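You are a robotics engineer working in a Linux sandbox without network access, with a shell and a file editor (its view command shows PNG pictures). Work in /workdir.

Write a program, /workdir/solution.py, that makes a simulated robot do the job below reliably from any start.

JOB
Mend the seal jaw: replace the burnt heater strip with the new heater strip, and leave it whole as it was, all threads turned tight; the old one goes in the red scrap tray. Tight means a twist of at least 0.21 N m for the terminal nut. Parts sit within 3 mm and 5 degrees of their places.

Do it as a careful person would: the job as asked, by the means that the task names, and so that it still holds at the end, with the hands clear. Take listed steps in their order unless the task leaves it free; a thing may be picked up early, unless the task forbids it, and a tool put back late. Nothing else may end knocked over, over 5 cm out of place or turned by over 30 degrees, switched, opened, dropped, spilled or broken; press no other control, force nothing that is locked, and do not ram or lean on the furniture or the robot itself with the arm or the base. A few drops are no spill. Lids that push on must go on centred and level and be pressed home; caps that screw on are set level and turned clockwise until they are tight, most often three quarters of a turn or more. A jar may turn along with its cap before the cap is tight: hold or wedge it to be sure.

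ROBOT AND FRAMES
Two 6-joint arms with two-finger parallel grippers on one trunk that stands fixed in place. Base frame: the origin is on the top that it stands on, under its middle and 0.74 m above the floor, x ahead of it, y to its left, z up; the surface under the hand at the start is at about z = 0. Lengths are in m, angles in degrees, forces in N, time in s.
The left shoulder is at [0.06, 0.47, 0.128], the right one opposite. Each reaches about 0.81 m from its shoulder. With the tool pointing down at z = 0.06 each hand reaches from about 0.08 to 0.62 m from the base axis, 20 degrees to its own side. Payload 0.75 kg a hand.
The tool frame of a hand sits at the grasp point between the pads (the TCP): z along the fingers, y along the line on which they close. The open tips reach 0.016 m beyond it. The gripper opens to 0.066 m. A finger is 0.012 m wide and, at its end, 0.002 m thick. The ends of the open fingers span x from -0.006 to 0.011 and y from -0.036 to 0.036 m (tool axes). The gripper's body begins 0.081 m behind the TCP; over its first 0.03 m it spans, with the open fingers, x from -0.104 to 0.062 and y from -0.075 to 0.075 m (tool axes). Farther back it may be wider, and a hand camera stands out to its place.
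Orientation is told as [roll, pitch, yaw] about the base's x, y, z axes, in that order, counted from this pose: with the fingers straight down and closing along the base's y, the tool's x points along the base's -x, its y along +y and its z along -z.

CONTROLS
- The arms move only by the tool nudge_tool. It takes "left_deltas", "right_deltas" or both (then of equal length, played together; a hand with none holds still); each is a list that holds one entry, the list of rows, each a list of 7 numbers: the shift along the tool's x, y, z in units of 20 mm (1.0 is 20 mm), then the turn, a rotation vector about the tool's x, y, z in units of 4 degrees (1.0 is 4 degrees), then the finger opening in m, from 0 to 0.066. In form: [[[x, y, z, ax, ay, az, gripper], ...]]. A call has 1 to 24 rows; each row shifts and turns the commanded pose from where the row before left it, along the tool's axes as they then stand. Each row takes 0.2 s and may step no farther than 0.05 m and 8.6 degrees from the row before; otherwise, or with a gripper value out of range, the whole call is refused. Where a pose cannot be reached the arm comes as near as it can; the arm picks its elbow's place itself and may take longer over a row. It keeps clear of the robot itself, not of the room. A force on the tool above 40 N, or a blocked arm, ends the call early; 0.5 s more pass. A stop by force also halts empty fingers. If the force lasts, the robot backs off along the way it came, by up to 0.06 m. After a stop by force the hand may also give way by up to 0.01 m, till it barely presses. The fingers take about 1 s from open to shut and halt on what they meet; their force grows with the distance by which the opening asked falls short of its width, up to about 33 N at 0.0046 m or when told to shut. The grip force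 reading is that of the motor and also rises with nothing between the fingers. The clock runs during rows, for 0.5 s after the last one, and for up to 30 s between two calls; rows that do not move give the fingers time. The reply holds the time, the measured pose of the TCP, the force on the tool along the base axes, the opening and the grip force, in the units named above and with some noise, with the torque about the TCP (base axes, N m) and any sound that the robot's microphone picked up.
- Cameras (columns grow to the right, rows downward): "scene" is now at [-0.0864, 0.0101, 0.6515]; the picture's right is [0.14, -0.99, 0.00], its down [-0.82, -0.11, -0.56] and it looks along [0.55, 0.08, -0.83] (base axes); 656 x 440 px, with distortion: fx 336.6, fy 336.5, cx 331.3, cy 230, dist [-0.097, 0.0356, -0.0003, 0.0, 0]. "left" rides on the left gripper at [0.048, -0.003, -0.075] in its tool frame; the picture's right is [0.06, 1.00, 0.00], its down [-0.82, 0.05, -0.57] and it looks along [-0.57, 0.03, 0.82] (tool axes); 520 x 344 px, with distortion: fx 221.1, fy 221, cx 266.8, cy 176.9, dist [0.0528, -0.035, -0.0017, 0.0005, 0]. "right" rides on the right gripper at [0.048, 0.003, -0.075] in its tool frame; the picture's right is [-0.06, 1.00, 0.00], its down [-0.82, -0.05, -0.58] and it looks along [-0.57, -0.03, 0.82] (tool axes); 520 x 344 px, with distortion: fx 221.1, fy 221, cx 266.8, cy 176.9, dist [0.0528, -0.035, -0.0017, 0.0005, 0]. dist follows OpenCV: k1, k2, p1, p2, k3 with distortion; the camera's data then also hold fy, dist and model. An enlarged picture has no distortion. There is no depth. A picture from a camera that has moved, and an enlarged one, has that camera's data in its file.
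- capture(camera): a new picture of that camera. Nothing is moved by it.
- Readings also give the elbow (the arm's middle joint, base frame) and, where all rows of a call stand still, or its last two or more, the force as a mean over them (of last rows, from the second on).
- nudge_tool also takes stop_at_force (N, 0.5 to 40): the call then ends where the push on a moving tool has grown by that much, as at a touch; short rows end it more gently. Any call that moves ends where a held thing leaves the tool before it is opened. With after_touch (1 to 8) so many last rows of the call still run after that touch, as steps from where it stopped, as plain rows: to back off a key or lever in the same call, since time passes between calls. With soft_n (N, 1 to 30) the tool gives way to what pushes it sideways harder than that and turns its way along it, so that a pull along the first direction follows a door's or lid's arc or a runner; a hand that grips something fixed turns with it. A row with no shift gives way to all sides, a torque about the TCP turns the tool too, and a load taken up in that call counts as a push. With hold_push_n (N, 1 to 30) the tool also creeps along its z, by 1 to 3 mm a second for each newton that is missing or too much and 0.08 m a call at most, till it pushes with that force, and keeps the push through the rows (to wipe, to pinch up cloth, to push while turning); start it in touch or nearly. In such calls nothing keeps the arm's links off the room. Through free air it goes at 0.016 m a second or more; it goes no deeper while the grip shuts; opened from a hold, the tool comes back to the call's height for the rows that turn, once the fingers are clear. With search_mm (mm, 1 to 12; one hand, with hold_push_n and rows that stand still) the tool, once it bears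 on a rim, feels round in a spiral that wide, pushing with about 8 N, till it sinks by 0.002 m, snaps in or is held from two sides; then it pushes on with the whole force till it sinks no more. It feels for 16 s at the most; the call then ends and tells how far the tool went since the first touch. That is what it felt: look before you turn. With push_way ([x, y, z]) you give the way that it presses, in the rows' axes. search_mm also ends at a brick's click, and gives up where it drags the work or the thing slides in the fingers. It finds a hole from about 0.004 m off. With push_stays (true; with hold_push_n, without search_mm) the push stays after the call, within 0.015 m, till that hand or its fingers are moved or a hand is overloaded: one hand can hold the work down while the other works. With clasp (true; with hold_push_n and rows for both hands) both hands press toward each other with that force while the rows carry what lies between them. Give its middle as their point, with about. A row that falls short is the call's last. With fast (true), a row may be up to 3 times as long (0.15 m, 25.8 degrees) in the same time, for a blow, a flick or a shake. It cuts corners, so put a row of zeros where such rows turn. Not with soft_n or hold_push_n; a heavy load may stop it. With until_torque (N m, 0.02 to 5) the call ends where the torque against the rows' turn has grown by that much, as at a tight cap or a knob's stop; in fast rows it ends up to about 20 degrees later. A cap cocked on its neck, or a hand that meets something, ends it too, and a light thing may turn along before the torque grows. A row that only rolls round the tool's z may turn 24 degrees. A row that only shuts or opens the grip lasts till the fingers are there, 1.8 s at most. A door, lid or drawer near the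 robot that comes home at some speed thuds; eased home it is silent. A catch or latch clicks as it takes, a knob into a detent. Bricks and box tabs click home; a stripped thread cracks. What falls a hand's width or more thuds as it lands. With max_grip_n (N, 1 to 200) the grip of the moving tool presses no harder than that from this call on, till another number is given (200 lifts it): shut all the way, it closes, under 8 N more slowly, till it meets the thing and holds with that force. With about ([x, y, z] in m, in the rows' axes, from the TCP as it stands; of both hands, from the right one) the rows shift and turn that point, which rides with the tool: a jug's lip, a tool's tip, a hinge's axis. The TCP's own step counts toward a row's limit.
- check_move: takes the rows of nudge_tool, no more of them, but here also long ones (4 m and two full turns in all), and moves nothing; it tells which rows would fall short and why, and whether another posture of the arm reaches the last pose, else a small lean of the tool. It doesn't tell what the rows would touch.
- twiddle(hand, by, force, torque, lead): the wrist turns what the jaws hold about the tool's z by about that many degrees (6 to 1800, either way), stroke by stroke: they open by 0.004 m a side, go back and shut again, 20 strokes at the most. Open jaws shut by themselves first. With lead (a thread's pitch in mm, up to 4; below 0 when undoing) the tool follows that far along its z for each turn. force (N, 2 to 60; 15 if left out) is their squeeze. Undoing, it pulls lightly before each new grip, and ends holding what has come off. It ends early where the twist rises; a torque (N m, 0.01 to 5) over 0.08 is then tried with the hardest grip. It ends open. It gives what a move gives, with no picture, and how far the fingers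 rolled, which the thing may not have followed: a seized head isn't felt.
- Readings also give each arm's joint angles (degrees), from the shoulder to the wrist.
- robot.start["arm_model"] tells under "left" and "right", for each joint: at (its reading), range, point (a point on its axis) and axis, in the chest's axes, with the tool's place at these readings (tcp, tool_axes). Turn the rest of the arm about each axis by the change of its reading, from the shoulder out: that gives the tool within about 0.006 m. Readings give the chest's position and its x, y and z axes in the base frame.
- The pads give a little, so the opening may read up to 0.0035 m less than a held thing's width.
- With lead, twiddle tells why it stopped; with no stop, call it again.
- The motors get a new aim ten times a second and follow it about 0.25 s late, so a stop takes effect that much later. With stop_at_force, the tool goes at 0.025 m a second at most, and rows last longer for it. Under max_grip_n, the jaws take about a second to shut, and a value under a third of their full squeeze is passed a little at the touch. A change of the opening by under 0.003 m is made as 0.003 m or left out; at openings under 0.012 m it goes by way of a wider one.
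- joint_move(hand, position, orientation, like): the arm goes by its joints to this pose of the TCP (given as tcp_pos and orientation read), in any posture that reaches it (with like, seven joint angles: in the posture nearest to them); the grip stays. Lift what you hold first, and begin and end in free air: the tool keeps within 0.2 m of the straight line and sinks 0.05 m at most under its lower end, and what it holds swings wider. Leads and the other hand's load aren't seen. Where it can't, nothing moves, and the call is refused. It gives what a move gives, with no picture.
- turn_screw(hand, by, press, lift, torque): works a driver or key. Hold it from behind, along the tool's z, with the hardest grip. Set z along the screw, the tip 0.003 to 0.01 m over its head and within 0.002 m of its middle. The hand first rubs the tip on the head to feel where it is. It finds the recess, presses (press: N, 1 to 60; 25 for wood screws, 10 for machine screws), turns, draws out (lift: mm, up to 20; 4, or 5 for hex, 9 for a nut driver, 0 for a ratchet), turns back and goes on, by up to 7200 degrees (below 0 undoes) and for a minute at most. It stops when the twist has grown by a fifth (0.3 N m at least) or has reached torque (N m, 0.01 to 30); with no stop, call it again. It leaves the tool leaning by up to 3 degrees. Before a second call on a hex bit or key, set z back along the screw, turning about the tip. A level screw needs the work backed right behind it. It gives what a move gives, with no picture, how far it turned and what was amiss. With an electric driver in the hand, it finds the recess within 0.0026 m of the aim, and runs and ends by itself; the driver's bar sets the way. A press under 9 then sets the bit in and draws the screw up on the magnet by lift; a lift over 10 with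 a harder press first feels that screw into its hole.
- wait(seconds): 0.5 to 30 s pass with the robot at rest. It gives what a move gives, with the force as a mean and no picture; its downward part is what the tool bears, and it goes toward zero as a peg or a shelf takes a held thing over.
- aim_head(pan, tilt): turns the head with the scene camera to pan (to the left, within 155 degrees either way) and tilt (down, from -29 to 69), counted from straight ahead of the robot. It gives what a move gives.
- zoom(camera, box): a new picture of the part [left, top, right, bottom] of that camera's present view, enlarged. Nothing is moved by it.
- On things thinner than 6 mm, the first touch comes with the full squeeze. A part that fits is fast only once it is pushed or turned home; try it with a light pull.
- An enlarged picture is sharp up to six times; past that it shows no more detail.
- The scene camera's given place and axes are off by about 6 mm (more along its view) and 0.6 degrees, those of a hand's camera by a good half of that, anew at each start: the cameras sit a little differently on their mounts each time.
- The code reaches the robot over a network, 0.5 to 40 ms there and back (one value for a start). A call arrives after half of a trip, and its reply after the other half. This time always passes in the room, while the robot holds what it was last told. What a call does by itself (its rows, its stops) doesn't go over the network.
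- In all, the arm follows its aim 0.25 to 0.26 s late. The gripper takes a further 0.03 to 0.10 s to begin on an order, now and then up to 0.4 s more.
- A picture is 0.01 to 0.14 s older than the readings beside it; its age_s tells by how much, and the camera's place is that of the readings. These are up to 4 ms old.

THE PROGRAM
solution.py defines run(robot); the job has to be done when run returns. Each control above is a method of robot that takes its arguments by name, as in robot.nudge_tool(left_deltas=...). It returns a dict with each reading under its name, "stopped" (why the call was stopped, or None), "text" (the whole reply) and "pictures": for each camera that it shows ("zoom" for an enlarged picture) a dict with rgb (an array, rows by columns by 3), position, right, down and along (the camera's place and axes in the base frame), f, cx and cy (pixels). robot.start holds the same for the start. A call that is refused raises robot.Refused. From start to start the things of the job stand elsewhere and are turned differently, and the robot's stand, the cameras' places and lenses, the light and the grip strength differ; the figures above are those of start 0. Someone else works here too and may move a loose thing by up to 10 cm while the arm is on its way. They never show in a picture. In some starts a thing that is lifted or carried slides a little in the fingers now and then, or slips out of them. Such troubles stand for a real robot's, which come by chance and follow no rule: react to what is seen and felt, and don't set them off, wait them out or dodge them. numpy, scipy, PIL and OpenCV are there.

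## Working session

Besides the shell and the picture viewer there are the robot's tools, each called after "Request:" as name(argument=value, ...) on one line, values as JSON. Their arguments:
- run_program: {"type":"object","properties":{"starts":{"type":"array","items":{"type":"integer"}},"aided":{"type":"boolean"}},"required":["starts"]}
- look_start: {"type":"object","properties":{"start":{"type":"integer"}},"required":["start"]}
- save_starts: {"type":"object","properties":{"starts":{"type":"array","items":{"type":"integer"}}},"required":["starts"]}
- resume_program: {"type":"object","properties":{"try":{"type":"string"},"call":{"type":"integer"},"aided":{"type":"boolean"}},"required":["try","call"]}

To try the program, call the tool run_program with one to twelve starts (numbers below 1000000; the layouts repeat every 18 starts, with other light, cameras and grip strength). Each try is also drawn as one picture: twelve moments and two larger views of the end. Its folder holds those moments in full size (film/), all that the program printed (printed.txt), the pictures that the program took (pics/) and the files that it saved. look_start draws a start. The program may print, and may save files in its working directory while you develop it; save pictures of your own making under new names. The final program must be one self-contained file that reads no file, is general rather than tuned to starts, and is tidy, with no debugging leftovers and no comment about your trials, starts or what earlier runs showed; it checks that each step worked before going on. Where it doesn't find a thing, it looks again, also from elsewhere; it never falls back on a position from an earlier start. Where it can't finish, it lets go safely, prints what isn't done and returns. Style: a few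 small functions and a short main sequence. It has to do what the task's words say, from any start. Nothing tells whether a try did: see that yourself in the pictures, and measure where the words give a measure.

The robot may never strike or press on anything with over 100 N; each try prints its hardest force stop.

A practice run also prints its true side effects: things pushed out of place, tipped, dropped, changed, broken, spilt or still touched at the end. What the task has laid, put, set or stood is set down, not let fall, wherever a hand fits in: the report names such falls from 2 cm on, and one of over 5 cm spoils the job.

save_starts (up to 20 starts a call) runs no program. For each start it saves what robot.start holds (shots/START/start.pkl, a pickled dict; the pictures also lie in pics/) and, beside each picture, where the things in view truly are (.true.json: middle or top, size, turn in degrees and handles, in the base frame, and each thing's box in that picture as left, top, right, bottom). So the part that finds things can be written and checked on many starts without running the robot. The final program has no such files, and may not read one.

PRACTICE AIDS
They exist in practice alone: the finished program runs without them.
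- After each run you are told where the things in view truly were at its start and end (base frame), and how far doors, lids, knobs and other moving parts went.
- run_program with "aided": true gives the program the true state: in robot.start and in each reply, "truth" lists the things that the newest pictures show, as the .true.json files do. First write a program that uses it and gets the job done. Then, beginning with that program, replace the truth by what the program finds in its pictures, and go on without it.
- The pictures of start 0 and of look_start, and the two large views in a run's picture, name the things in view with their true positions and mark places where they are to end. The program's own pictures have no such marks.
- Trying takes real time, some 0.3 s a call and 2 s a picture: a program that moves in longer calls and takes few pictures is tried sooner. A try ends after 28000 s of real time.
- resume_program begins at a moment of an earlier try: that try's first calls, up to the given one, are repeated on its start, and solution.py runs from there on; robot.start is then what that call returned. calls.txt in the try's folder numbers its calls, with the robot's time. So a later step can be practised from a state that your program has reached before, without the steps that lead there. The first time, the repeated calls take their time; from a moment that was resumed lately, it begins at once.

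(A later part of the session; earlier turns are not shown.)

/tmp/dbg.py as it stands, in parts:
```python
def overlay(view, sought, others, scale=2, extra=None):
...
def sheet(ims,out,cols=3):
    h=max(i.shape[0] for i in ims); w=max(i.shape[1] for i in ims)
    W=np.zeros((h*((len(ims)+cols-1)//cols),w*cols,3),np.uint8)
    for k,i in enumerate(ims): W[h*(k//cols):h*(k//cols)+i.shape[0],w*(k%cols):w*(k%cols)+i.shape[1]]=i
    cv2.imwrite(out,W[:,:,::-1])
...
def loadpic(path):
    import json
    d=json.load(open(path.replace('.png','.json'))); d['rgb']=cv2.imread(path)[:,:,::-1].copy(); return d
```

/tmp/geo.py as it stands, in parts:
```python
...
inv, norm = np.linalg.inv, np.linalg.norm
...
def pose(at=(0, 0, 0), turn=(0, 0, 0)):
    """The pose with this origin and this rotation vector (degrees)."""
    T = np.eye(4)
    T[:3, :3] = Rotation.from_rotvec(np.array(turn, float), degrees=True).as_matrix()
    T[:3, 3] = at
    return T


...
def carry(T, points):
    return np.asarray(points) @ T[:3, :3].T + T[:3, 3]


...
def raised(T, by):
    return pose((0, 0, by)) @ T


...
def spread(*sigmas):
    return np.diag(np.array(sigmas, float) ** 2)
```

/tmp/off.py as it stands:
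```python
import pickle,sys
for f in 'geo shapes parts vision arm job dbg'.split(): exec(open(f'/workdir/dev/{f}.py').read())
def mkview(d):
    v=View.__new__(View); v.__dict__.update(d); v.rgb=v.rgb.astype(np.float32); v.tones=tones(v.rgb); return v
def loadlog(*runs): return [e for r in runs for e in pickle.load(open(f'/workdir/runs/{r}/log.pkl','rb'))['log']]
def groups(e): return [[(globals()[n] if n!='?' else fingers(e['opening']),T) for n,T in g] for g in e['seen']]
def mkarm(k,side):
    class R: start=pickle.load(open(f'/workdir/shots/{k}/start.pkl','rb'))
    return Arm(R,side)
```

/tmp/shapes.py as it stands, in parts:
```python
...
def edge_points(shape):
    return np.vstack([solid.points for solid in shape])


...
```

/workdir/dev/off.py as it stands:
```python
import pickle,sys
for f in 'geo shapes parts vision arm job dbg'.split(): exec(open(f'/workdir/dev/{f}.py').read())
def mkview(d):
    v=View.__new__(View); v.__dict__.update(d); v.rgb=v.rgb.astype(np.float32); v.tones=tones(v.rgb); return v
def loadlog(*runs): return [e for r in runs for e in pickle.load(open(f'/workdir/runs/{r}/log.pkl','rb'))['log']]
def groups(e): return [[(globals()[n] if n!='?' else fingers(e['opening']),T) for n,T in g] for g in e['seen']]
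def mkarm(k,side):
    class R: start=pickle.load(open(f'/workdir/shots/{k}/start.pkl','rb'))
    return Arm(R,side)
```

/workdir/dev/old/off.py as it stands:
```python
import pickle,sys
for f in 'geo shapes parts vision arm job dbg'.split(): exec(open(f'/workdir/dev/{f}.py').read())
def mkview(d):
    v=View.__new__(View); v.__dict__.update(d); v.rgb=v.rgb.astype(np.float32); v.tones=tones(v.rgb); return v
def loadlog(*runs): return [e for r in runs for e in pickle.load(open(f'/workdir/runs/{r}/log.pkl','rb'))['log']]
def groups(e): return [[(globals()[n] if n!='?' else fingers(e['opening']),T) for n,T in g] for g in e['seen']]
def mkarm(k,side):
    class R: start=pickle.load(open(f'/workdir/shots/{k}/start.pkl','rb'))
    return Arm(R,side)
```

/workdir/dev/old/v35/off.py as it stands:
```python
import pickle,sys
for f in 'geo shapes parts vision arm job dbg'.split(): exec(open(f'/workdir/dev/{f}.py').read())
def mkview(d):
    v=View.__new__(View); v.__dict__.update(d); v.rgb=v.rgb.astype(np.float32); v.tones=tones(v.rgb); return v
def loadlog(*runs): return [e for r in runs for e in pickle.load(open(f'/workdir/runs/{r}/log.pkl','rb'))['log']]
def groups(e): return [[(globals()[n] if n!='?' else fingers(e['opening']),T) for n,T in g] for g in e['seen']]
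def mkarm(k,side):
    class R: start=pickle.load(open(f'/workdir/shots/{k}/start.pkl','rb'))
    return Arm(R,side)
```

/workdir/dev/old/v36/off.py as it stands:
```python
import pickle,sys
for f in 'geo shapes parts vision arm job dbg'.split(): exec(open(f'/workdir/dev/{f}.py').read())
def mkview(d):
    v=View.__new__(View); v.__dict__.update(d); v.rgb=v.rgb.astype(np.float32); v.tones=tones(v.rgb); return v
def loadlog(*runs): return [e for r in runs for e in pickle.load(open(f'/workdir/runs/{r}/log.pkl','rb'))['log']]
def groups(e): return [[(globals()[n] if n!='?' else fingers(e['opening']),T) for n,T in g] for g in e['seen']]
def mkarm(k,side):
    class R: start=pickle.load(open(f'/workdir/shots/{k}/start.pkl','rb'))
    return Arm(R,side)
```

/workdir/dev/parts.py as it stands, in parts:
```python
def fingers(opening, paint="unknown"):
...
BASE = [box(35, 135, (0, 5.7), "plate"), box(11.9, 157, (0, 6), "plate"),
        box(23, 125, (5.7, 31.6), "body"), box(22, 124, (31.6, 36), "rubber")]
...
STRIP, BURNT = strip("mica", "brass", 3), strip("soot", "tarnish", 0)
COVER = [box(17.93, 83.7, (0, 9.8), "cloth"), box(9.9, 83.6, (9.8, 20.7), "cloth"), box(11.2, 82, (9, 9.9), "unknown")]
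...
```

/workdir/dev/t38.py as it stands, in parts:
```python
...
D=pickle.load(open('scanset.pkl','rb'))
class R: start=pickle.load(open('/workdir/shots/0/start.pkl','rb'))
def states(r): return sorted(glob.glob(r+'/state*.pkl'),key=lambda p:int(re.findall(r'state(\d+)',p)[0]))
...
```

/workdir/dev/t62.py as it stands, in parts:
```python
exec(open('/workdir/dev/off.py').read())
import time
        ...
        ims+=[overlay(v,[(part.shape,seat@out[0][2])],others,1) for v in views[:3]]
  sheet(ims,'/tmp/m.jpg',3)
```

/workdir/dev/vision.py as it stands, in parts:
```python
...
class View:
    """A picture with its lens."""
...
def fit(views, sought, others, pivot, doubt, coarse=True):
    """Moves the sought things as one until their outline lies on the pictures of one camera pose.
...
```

Request:
run_program(starts=[1000,1001,1002,1003,1004,1005,1006,1007,1008,1009,1010,1011])

```text
start 1000: the program ran to its end; ended at 523 s after 420 calls; force stops 0; side effects: none; picture: runs/065_start1000/film.png
truly, at the start (base frame, m): new heater strip middle [0.294, -0.32, 0.005], turned 13.0 degrees; seal cover middle [0.25, -0.05, 0.047], turned -90.0 degrees; clamp frame middle [0.25, -0.05, 0.05], turned -90.0 degrees; ceramic bush middle [0.25, 0.05, 0.06], turned -90.0 degrees; terminal nut middle [0.25, 0.05, 0.073], turned -90.0 degrees; terminal nut middle [0.25, -0.15, 0.073], turned -90.0 degrees; red scrap tray top [0.36, 0.23, 0.004], turned -90.0 degrees; red scrap tray middle [0.36, 0.23, 0.015], turned -90.0 degrees; leaflet middle [0.556, -0.014, 0.133], turned -89.0 degrees
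truly, at the end (base frame, m): new heater strip middle [0.338, -0.129, 0.01], turned 103.0 degrees; seal cover middle [0.454, -0.365, 0.011], turned -90.0 degrees; clamp frame middle [0.351, -0.109, 0.004], turned -91.0 degrees; ceramic bush middle [0.253, 0.221, 0.006], turned -90.0 degrees; ceramic bush middle [0.319, -0.375, 0.006], turned -90.0 degrees; terminal nut middle [0.251, 0.167, 0.008], turned -99.0 degrees; terminal nut middle [0.248, -0.268, 0.008], turned 37.0 degrees; burnt heater strip middle [0.36, 0.236, 0.009], turned -90.0 degrees; red scrap tray top [0.36, 0.23, 0.004], turned -90.0 degrees; red scrap tray middle [0.36, 0.23, 0.015], turned -90.0 degrees
Mishap: the new strip is not in the fingers.
Mishap: the new strip is lost.
Mishap: the new strip lay out of the fingers' reach.
Mishap: the new strip lay out of the fingers' reach.
Mishap: the new strip lay out of the fingers' reach.
Mishap: the new strip lay out of the fingers' reach.
Mishap: the new strip lay out of the fingers' reach.
Mishap: the new strip lay out of the fingers' reach.
Not done: put on the new strip; put on the cover; put on the frame; put on the right bush; put on the left bush; put on the right nut; put on the left nut; check that the burnt strip is still in the tray

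start 1001: the program ran to its end; ended at 896 s after 611 calls; force stops 0; side effects: none; picture: runs/065_start1001/film.png
truly, at the start (base frame, m): new heater strip middle [0.424, -0.29, 0.005], turned -125.0 degrees; seal cover middle [0.25, 0.05, 0.047], turned -90.0 degrees; clamp frame middle [0.25, 0.05, 0.05], turned -90.0 degrees; ceramic bush middle [0.25, 0.15, 0.06], turned -90.0 degrees; ceramic bush middle [0.25, -0.05, 0.06], turned -90.0 degrees; terminal nut middle [0.25, 0.15, 0.073], turned -90.0 degrees; terminal nut middle [0.25, -0.05, 0.073], turned -90.0 degrees; red scrap tray top [0.36, 0.33, 0.004], turned -90.0 degrees; leaflet middle [0.574, 0.102, 0.133], turned -91.0 degrees; red scrap tray middle [0.36, 0.33, 0.015], turned -90.0 degrees
truly, at the end (base frame, m): new heater strip middle [0.25, 0.05, 0.041], turned -90.0 degrees; seal cover middle [0.25, 0.05, 0.047], turned -90.0 degrees; clamp frame middle [0.249, 0.051, 0.05], turned -90.0 degrees; ceramic bush middle [0.25, 0.151, 0.06], turned -90.0 degrees; ceramic bush middle [0.25, -0.051, 0.06], turned -91.0 degrees; terminal nut middle [0.25, 0.15, 0.073], turned 36.0 degrees; terminal nut middle [0.25, -0.05, 0.073], turned 9.0 degrees; burnt heater strip middle [0.359, 0.336, 0.009], turned -90.0 degrees; red scrap tray top [0.36, 0.33, 0.004], turned -90.0 degrees; red scrap tray middle [0.36, 0.33, 0.015], turned -90.0 degrees; leaflet middle [0.574, 0.102, 0.133], turned -91.0 degrees
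Mishap: the cover is not in the fingers.
right nut: 0.42 N m
left nut: 0.39 N m
The seal jaw is mended.

start 1002: the program ran to its end; ended at 1008 s after 734 calls; force stops 0; side effects: none; picture: runs/065_start1002/film.png
truly, at the start (base frame, m): new heater strip middle [0.347, -0.301, 0.005], turned -135.0 degrees; seal cover middle [0.2, 0.05, 0.047], turned -90.0 degrees; clamp frame middle [0.2, 0.05, 0.05], turned -90.0 degrees; terminal nut middle [0.2, 0.15, 0.073], turned -90.0 degrees; terminal nut middle [0.2, -0.05, 0.073], turned -90.0 degrees; red scrap tray top [0.31, 0.33, 0.004], turned -90.0 degrees; leaflet middle [0.556, 0.068, 0.133], turned -91.0 degrees; red scrap tray middle [0.31, 0.33, 0.015], turned -90.0 degrees
truly, at the end (base frame, m): new heater strip middle [0.199, 0.049, 0.041], turned -90.0 degrees; seal cover middle [0.2, 0.049, 0.047], turned -90.0 degrees; clamp frame middle [0.2, 0.05, 0.05], turned -90.0 degrees; ceramic bush middle [0.2, 0.151, 0.06], turned -90.0 degrees; terminal nut middle [0.2, 0.15, 0.073], turned 30.0 degrees; terminal nut middle [0.2, -0.05, 0.073], turned 23.0 degrees; burnt heater strip middle [0.311, 0.332, 0.009], turned -90.0 degrees; red scrap tray top [0.31, 0.33, 0.004], turned -90.0 degrees; red scrap tray middle [0.31, 0.33, 0.015], turned -90.0 degrees
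Mishap: the burnt strip is not in the fingers.
right nut: 0.31 N m
left nut: 0.45 N m
The seal jaw is mended.

start 1003: the program ran to its end; ended at 927 s after 643 calls; force stops 0; side effects: none; picture: runs/065_start1003/film.png
truly, at the start (base frame, m): new heater strip middle [0.204, -0.191, 0.005], turned -114.0 degrees; seal cover middle [0.3, -0.1, 0.047], turned -90.0 degrees; clamp frame middle [0.3, -0.1, 0.05], turned -90.0 degrees; ceramic bush middle [0.3, 0.0, 0.06], turned -90.0 degrees; ceramic bush middle [0.3, -0.2, 0.06], turned -90.0 degrees; terminal nut middle [0.3, 0.0, 0.073], turned -90.0 degrees; terminal nut middle [0.3, -0.2, 0.073], turned -90.0 degrees; red scrap tray top [0.41, 0.18, 0.004], turned -90.0 degrees; red scrap tray middle [0.41, 0.18, 0.015], turned -90.0 degrees; leaflet middle [0.572, -0.205, 0.133], turned -83.0 degrees
truly, at the end (base frame, m): seal cover middle [0.3, -0.1, 0.047], turned -90.0 degrees; clamp frame middle [0.3, -0.1, 0.05], turned -90.0 degrees; ceramic bush middle [0.3, 0.001, 0.06], turned -90.0 degrees; ceramic bush middle [0.3, -0.201, 0.06], turned -90.0 degrees; terminal nut middle [0.3, 0.0, 0.073], turned 38.0 degrees; terminal nut middle [0.3, -0.2, 0.073], turned 17.0 degrees; burnt heater strip middle [0.406, 0.186, 0.009], turned -90.0 degrees; red scrap tray top [0.404, 0.18, 0.004], turned -89.0 degrees; red scrap tray middle [0.404, 0.18, 0.015], turned -89.0 degrees; leaflet middle [0.572, -0.205, 0.133], turned -83.0 degrees
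right nut: 0.44 N m
left nut: 0.39 N m
The seal jaw is mended.

start 1004: the program ran to its end; ended at 955 s after 653 calls; force stops 0; side effects: none; picture: runs/065_start1004/film.png
truly, at the start (base frame, m): new heater strip middle [0.183, -0.285, 0.005], turned -3.0 degrees; seal cover middle [0.2, 0.0, 0.047], turned -90.0 degrees; clamp frame middle [0.2, 0.0, 0.05], turned -90.0 degrees; terminal nut middle [0.2, 0.1, 0.073], turned -90.0 degrees; terminal nut middle [0.2, -0.1, 0.073], turned -90.0 degrees; red scrap tray top [0.31, 0.28, 0.004], turned -90.0 degrees; red scrap tray middle [0.31, 0.28, 0.015], turned -90.0 degrees; leaflet middle [0.541, 0.066, 0.133], turned -85.0 degrees
truly, at the end (base frame, m): seal cover middle [0.2, -0.001, 0.047], turned -90.0 degrees; clamp frame middle [0.201, -0.001, 0.05], turned -90.0 degrees; ceramic bush middle [0.2, 0.099, 0.06], turned -90.0 degrees; ceramic bush middle [0.2, -0.101, 0.06], turned -91.0 degrees; terminal nut middle [0.2, 0.1, 0.073], turned 50.0 degrees; terminal nut middle [0.2, -0.1, 0.073], turned 10.0 degrees; burnt heater strip middle [0.307, 0.277, 0.009], turned -91.0 degrees; red scrap tray top [0.307, 0.28, 0.004], turned -90.0 degrees; red scrap tray middle [0.307, 0.28, 0.015], turned -90.0 degrees; leaflet middle [0.541, 0.066, 0.133], turned -85.0 degrees
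Mishap: the frame is not in the fingers.
right nut: 0.40 N m
left nut: 0.37 N m
The seal jaw is mended.

start 1005: the program ran to its end; ended at 865 s after 610 calls; force stops 0; side effects: none; picture: runs/065_start1005/film.png
truly, at the start (base frame, m): new heater strip middle [0.315, -0.289, 0.005], turned 125.0 degrees; seal cover middle [0.3, -0.05, 0.047], turned -90.0 degrees; clamp frame middle [0.3, -0.05, 0.05], turned -90.0 degrees; ceramic bush middle [0.3, 0.05, 0.06], turned -90.0 degrees; ceramic bush middle [0.3, -0.15, 0.06], turned -90.0 degrees; terminal nut middle [0.3, 0.05, 0.073], turned -90.0 degrees; terminal nut middle [0.3, -0.15, 0.073], turned -90.0 degrees; red scrap tray top [0.41, 0.23, 0.004], turned -90.0 degrees; red scrap tray middle [0.41, 0.23, 0.015], turned -90.0 degrees; leaflet middle [0.618, 0.029, 0.133], turned -88.0 degrees
truly, at the end (base frame, m): new heater strip middle [0.3, -0.051, 0.041], turned 90.0 degrees; seal cover middle [0.3, -0.05, 0.047], turned -90.0 degrees; clamp frame middle [0.3, -0.05, 0.05], turned -90.0 degrees; ceramic bush middle [0.3, 0.051, 0.06], turned -89.0 degrees; ceramic bush middle [0.3, -0.151, 0.06], turned -90.0 degrees; terminal nut middle [0.3, 0.05, 0.073], turned 36.0 degrees; terminal nut middle [0.3, -0.15, 0.073], turned 16.0 degrees; burnt heater strip middle [0.411, 0.237, 0.009], turned -90.0 degrees; red scrap tray top [0.41, 0.23, 0.004], turned -90.0 degrees; red scrap tray middle [0.41, 0.23, 0.015], turned -90.0 degrees
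right nut: 0.40 N m
left nut: 0.40 N m
The seal jaw is mended.

start 1006: the program ran to its end; ended at 899 s after 610 calls; force stops 0; side effects: none; picture: runs/065_start1006/film.png
truly, at the start (base frame, m): new heater strip middle [0.301, -0.313, 0.005], turned -173.0 degrees; seal cover middle [0.25, -0.1, 0.047], turned -90.0 degrees; clamp frame middle [0.25, -0.1, 0.05], turned -90.0 degrees; ceramic bush middle [0.25, 0.0, 0.06], turned -90.0 degrees; terminal nut middle [0.25, 0.0, 0.073], turned -90.0 degrees; terminal nut middle [0.25, -0.2, 0.073], turned -90.0 degrees; red scrap tray top [0.36, 0.18, 0.004], turned -90.0 degrees; red scrap tray middle [0.36, 0.18, 0.015], turned -90.0 degrees; leaflet middle [0.582, -0.151, 0.133], turned -87.0 degrees
truly, at the end (base frame, m): new heater strip middle [0.249, -0.1, 0.041], turned -90.0 degrees; seal cover middle [0.249, -0.1, 0.047], turned -90.0 degrees; clamp frame middle [0.25, -0.099, 0.05], turned -90.0 degrees; ceramic bush middle [0.25, 0.0, 0.06], turned -90.0 degrees; ceramic bush middle [0.25, -0.201, 0.06], turned -91.0 degrees; terminal nut middle [0.25, 0.0, 0.073], turned 32.0 degrees; terminal nut middle [0.25, -0.2, 0.073], turned 11.0 degrees; burnt heater strip middle [0.358, 0.183, 0.009], turned -89.0 degrees; red scrap tray top [0.359, 0.18, 0.004], turned -90.0 degrees; red scrap tray middle [0.359, 0.18, 0.015], turned -90.0 degrees; leaflet middle [0.582, -0.151, 0.133], turned -87.0 degrees
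Mishap: the right nut is not where it was.
right nut: 0.37 N m
left nut: 0.39 N m
The seal jaw is mended.

start 1007: the program ran to its end; ended at 628 s after 441 calls; force stops 0; side effects: none; picture: runs/065_start1007/film.png
truly, at the start (base frame, m): new heater strip middle [0.384, -0.33, 0.005], turned -93.0 degrees; seal cover middle [0.25, -0.1, 0.047], turned -90.0 degrees; clamp frame middle [0.25, -0.1, 0.05], turned -90.0 degrees; terminal nut middle [0.25, 0.0, 0.073], turned -90.0 degrees; terminal nut middle [0.25, -0.2, 0.073], turned -90.0 degrees; red scrap tray top [0.36, 0.18, 0.004], turned -90.0 degrees; leaflet middle [0.552, -0.074, 0.133], turned -93.0 degrees; red scrap tray middle [0.36, 0.18, 0.015], turned -90.0 degrees
truly, at the end (base frame, m): new heater strip middle [0.384, -0.33, 0.005], turned -93.0 degrees; seal cover middle [0.305, -0.102, 0.014], turned -97.0 degrees; clamp frame middle [0.324, -0.396, 0.004], turned -90.0 degrees; ceramic bush middle [0.248, 0.19, 0.006], turned -90.0 degrees; ceramic bush middle [0.438, -0.333, 0.006], turned -90.0 degrees; terminal nut middle [0.248, 0.135, 0.008], turned -107.0 degrees; terminal nut middle [0.258, -0.32, 0.008], turned 39.0 degrees; burnt heater strip middle [0.25, -0.1, 0.041], turned -90.0 degrees; red scrap tray top [0.36, 0.18, 0.004], turned -90.0 degrees; red scrap tray middle [0.36, 0.18, 0.015], turned -90.0 degrees; leaflet middle [0.552, -0.074, 0.133], turned -93.0 degrees
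Mishap: the cover is not in the fingers.
Mishap: the cover is lost.
Mishap: the cover lay on its side.
Mishap: the cover lay on its side.
Mishap: the cover lay on its side.
Mishap: the cover lay on its side.
Mishap: the cover lay on its side.
Mishap: the cover lay on its side.
Not done: take off the cover; put the burnt strip in the scrap tray; put on the new strip; put on the cover; put on the frame; put on the right bush; put on the left bush; put on the right nut; put on the left nut; check that the burnt strip is still in the tray

start 1008: the program ran to its end; ended at 941 s after 653 calls; force stops 0; side effects: none; picture: runs/065_start1008/film.png
truly, at the start (base frame, m): new heater strip middle [0.149, -0.249, 0.005], turned -117.0 degrees; seal cover middle [0.15, 0.05, 0.047], turned -90.0 degrees; clamp frame middle [0.15, 0.05, 0.05], turned -90.0 degrees; terminal nut middle [0.15, 0.15, 0.073], turned -90.0 degrees; terminal nut middle [0.15, -0.05, 0.073], turned -90.0 degrees; red scrap tray top [0.26, 0.33, 0.004], turned -90.0 degrees; leaflet middle [0.446, -0.069, 0.133], turned -83.0 degrees; red scrap tray middle [0.26, 0.33, 0.015], turned -90.0 degrees
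truly, at the end (base frame, m): seal cover middle [0.15, 0.049, 0.047], turned -90.0 degrees; clamp frame middle [0.15, 0.05, 0.05], turned -90.0 degrees; ceramic bush middle [0.15, 0.15, 0.06], turned -90.0 degrees; terminal nut middle [0.15, 0.15, 0.073], turned 13.0 degrees; terminal nut middle [0.15, -0.05, 0.073], turned 19.0 degrees; burnt heater strip middle [0.259, 0.334, 0.009], turned -90.0 degrees; red scrap tray top [0.26, 0.33, 0.004], turned -90.0 degrees; red scrap tray middle [0.26, 0.33, 0.015], turned -90.0 degrees; leaflet middle [0.446, -0.069, 0.133], turned -83.0 degrees
right nut: 0.33 N m
left nut: 0.40 N m
The seal jaw is mended.

start 1009: the program ran to its end; ended at 903 s after 625 calls; force stops 0; side effects: none; picture: runs/065_start1009/film.png
truly, at the start (base frame, m): new heater strip middle [0.222, -0.28, 0.005], turned 163.0 degrees; seal cover middle [0.2, -0.1, 0.047], turned -90.0 degrees; clamp frame middle [0.2, -0.1, 0.05], turned -90.0 degrees; terminal nut middle [0.2, 0.0, 0.073], turned -90.0 degrees; terminal nut middle [0.2, -0.2, 0.073], turned -90.0 degrees; red scrap tray top [0.31, 0.18, 0.004], turned -90.0 degrees; leaflet middle [0.532, -0.115, 0.133], turned -86.0 degrees; red scrap tray middle [0.31, 0.18, 0.015], turned -90.0 degrees
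truly, at the end (base frame, m): seal cover middle [0.199, -0.1, 0.047], turned -90.0 degrees; clamp frame middle [0.2, -0.1, 0.05], turned -90.0 degrees; ceramic bush middle [0.2, 0.001, 0.06], turned -90.0 degrees; ceramic bush middle [0.199, -0.2, 0.06], turned -91.0 degrees; terminal nut middle [0.2, 0.0, 0.073], turned 20.0 degrees; terminal nut middle [0.2, -0.2, 0.073], turned 17.0 degrees; burnt heater strip middle [0.311, 0.181, 0.009], turned -90.0 degrees; red scrap tray top [0.31, 0.18, 0.004], turned -90.0 degrees; red scrap tray middle [0.31, 0.18, 0.015], turned -90.0 degrees; leaflet middle [0.532, -0.115, 0.133], turned -86.0 degrees
Mishap: the new strip is not where it was.
right nut: 0.37 N m
left nut: 0.37 N m
The seal jaw is mended.

start 1010: the program ran to its end; ended at 908 s after 652 calls; force stops 0; side effects: none; picture: runs/065_start1010/film.png
truly, at the start (base frame, m): new heater strip middle [0.164, -0.077, 0.005], turned -39.0 degrees; seal cover middle [0.3, 0.05, 0.047], turned -90.0 degrees; clamp frame middle [0.3, 0.05, 0.05], turned -90.0 degrees; ceramic bush middle [0.3, 0.15, 0.06], turned -90.0 degrees; ceramic bush middle [0.3, -0.05, 0.06], turned -90.0 degrees; terminal nut middle [0.3, 0.15, 0.073], turned -90.0 degrees; terminal nut middle [0.3, -0.05, 0.073], turned -90.0 degrees; red scrap tray top [0.41, 0.33, 0.004], turned -90.0 degrees; leaflet middle [0.636, -0.008, 0.133], turned -98.0 degrees; red scrap tray middle [0.41, 0.33, 0.015], turned -90.0 degrees
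truly, at the end (base frame, m): seal cover middle [0.3, 0.05, 0.047], turned -90.0 degrees; clamp frame middle [0.3, 0.05, 0.05], turned -90.0 degrees; ceramic bush middle [0.3, 0.151, 0.06], turned -90.0 degrees; ceramic bush middle [0.3, -0.051, 0.06], turned -90.0 degrees; terminal nut middle [0.3, 0.15, 0.073], turned 31.0 degrees; terminal nut middle [0.3, -0.05, 0.073], turned 28.0 degrees; burnt heater strip middle [0.403, 0.328, 0.009], turned -90.0 degrees; red scrap tray top [0.404, 0.329, 0.004], turned -90.0 degrees; red scrap tray middle [0.404, 0.329, 0.015], turned -90.0 degrees
right nut: 0.36 N m
left nut: 0.44 N m
The seal jaw is mended.

start 1011: the program ran to its end; ended at 888 s after 608 calls; force stops 0; side effects: none; picture: runs/065_start1011/film.png
truly, at the start (base frame, m): new heater strip middle [0.213, -0.291, 0.005], turned 44.0 degrees; seal cover middle [0.2, -0.1, 0.047], turned -90.0 degrees; clamp frame middle [0.2, -0.1, 0.05], turned -90.0 degrees; ceramic bush middle [0.2, 0.0, 0.06], turned -90.0 degrees; terminal nut middle [0.2, 0.0, 0.073], turned -90.0 degrees; terminal nut middle [0.2, -0.2, 0.073], turned -90.0 degrees; red scrap tray top [0.31, 0.18, 0.004], turned -90.0 degrees; red scrap tray middle [0.31, 0.18, 0.015], turned -90.0 degrees; leaflet middle [0.522, -0.058, 0.133], turned -87.0 degrees
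truly, at the end (base frame, m): new heater strip middle [0.199, -0.101, 0.041], turned 90.0 degrees; seal cover middle [0.199, -0.101, 0.047], turned -90.0 degrees; clamp frame middle [0.2, -0.1, 0.05], turned -90.0 degrees; ceramic bush middle [0.2, 0.0, 0.06], turned -89.0 degrees; ceramic bush middle [0.201, -0.2, 0.06], turned -90.0 degrees; terminal nut middle [0.2, 0.0, 0.073], turned 34.0 degrees; terminal nut middle [0.2, -0.2, 0.073], turned 16.0 degrees; burnt heater strip middle [0.309, 0.186, 0.009], turned -90.0 degrees; red scrap tray top [0.31, 0.18, 0.004], turned -90.0 degrees; red scrap tray middle [0.31, 0.18, 0.015], turned -90.0 degrees; leaflet middle [0.535, -0.058, 0.133], turned -90.0 degrees
right nut: 0.38 N m
Mishap: the left nut is not where it was.
left nut: 0.44 N m
The seal jaw is mended.
```

```bash
cd /workdir; python3 - <<'E'
import cv2,numpy as np,glob
ims=[]
for k in (1000,1007):
    P=sorted(glob.glob(f'runs/065_start{k}/pics/*_scene.png'),key=lambda p:int(p.split('/')[-1].split('_')[0])); print([p.split('/')[-1][:-10] for p in P])
    H=sorted(glob.glob(f'runs/065_start{k}/pics/*_right.png')+glob.glob(f'runs/065_start{k}/pics/*_left.png'),key=lambda p:int(p.split('/')[-1].split('_')[0])); print([p.split('/')[-1][:-4] for p in H[-12:]])
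    im=cv2.imread(P[-1]); a=cv2.resize(im[130:370,200:560],None,fx=2,fy=2,interpolation=cv2.INTER_CUBIC)
    b=cv2.resize(cv2.imread(H[-1]),(720,480)); ims.append(np.hstack([a,b]))
cv2.imwrite('/tmp/m.png',np.vstack(ims))
E
```

```text
['000', '014', '018', '342', '378', '399', '421', '432', '443', '454']
['293_left', '297_left', '301_left', '306_left', '310_left', '316_left', '322_right', '326_right', '352_right', '356_right', '364_right', '370_right']
['000', '013', '017', '244', '265', '278', '327', '356', '385', '417', '440', '463']
['347_right', '350_right', '376_right', '379_right', '405_right', '408_right', '432_right', '435_right', '455_right', '458_right', '478_right', '481_right']
```

View /tmp/m.png

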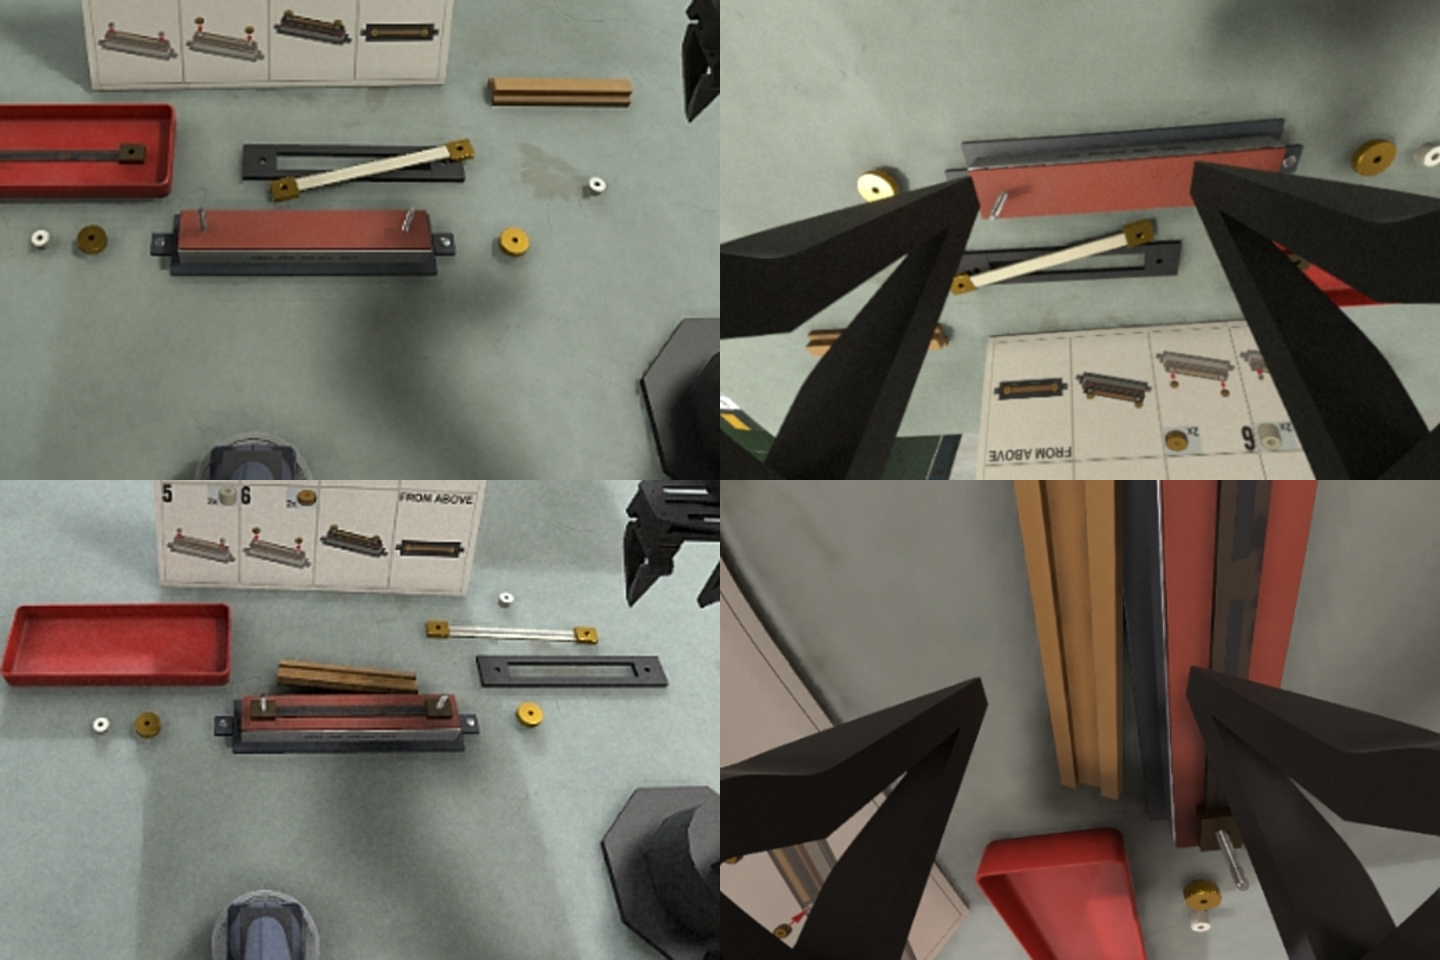

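View /workdir/runs/065_start1011/film.png

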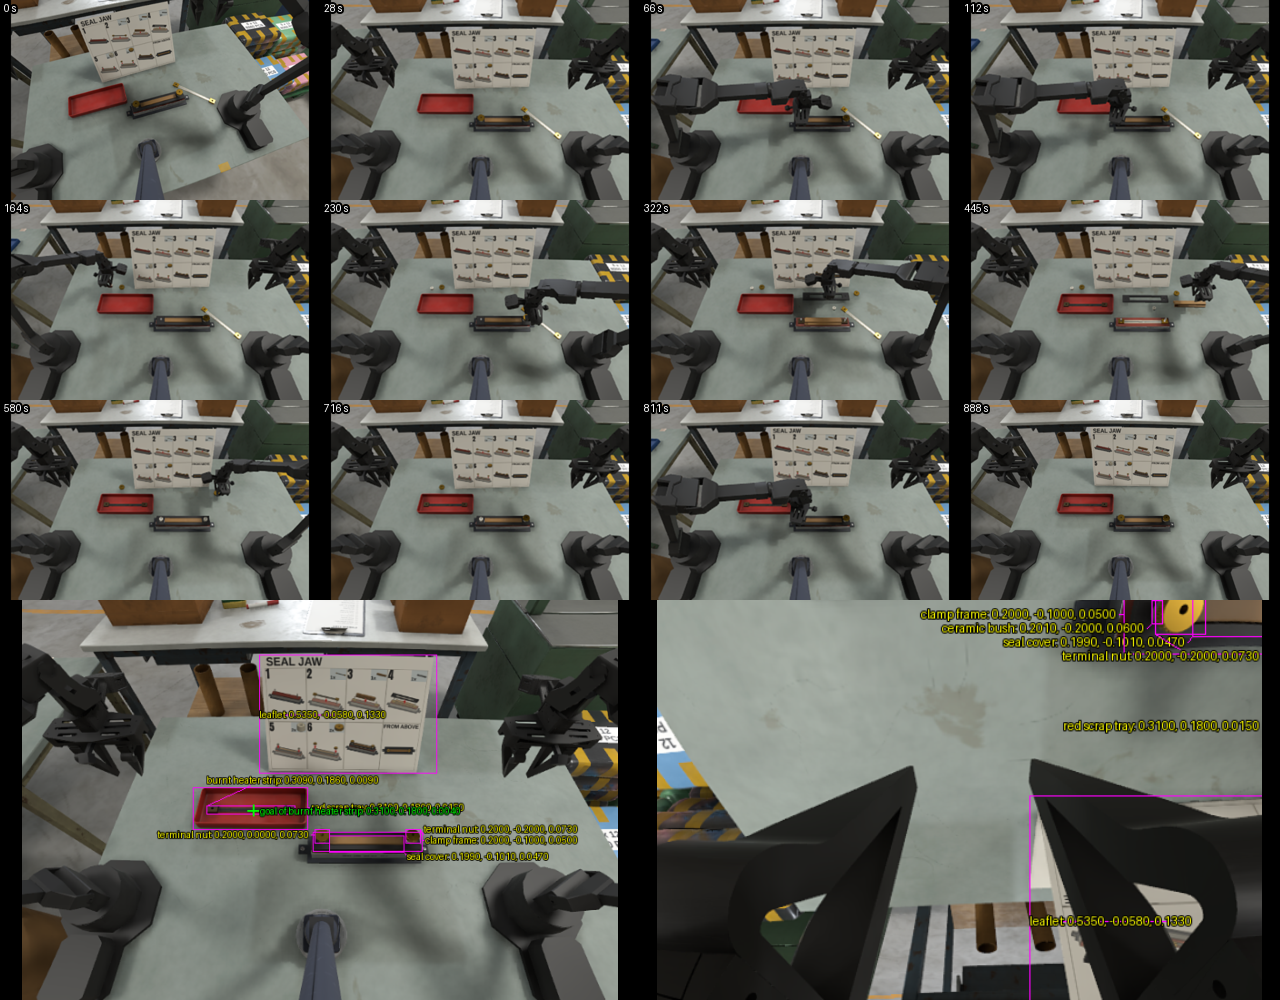

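```bash
cd /workdir; ls runs/065_start1007/pics | grep png | sort -n | awk -F_ '$1>=452 && $1<=461' | tr '\n' ' '; cat > dev/t64.py <<'E'
exec(open('/workdir/dev/off.py').read())
import time
def lying(shape, roll):
    T = pose(turn=(0, roll, 0)); p = carry(T, edge_points(shape))
    return pose(-np.r_[(p.min(0) + p.max(0))[:2] / 2, p[:, 2].min()]) @ T
D='/workdir/runs/065_start1007/pics/'
views=[View(loadpic(D+n)) for n in ('455_right.png','456_zoom.png','457_zoom.png')]
eye=inv(views[0].told)
st=pickle.load(open('/workdir/shots/0/start.pkl','rb')); arm=mkarm(0,'right')
tool=inv(arm.mount)
jaw=pose((250,-100,0)); J=[(BASE,eye@jaw),(BURNT,eye@raised(jaw,36))]; F=[(fingers(66),tool)]
x,s,_=fit(views,J,F,eye@jaw,spread(10,10,6,3,3,3)); print('jaw',x,s); eye=eye@jaw@pose(x[:3],x[3:])@inv(jaw)
J=[(BASE,eye@jaw),(BURNT,eye@raised(jaw,36))]
ims=[]
for a in (0,180):
  for roll in (0,90,126,180):
    if a and roll in(0,180): continue
    T=eye@pose((305,-102,0),(0,0,-7+a))@lying(COVER,roll); piv=eye@pose((305,-102,0),(0,0,-7))
    x,s,_=fit(views,[(COVER,T)],J+F,piv,spread(6,6,1.5,1.5,1.5,2)); print(a,roll,round(s,2),x)
    M=piv@pose(x[:3],x[3:])@inv(piv)
    if roll in(126,180,0): ims+=[overlay(v,[(COVER,M@T)],J+F,1,f'{a} {roll} {s:.2f}') for v in views]
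sheet(ims,'/tmp/m.jpg',3)
E
python3 dev/t64.py
```

```text
452_zoom.png 453_zoom.png 455_right.png 456_zoom.png 457_zoom.png 458_right.png 459_zoom.png 460_zoom.png jaw [-1.56  3.27  1.71  0.51  0.71  0.77] 0.9151301752711719
0 0 0.38 [ 4.3  -2.93 -0.64  0.14  0.12 -0.12]
0 90 0.33 [ 7.3  -9.51  0.31 -0.03  2.16 -0.16]
0 126 0.09 [ 4.43 -9.59 -0.62 -0.67  0.18 -0.28]
0 180 0.54 [ 2.01 -4.41  0.55  0.31 -0.   -0.1 ]
180 90 0.44 [-4.94 -0.77 -0.06 -0.06 -0.16 -0.07]
180 126 0.15 [ 3.44 -2.6   0.13 -0.47 -0.29  2.76]
```

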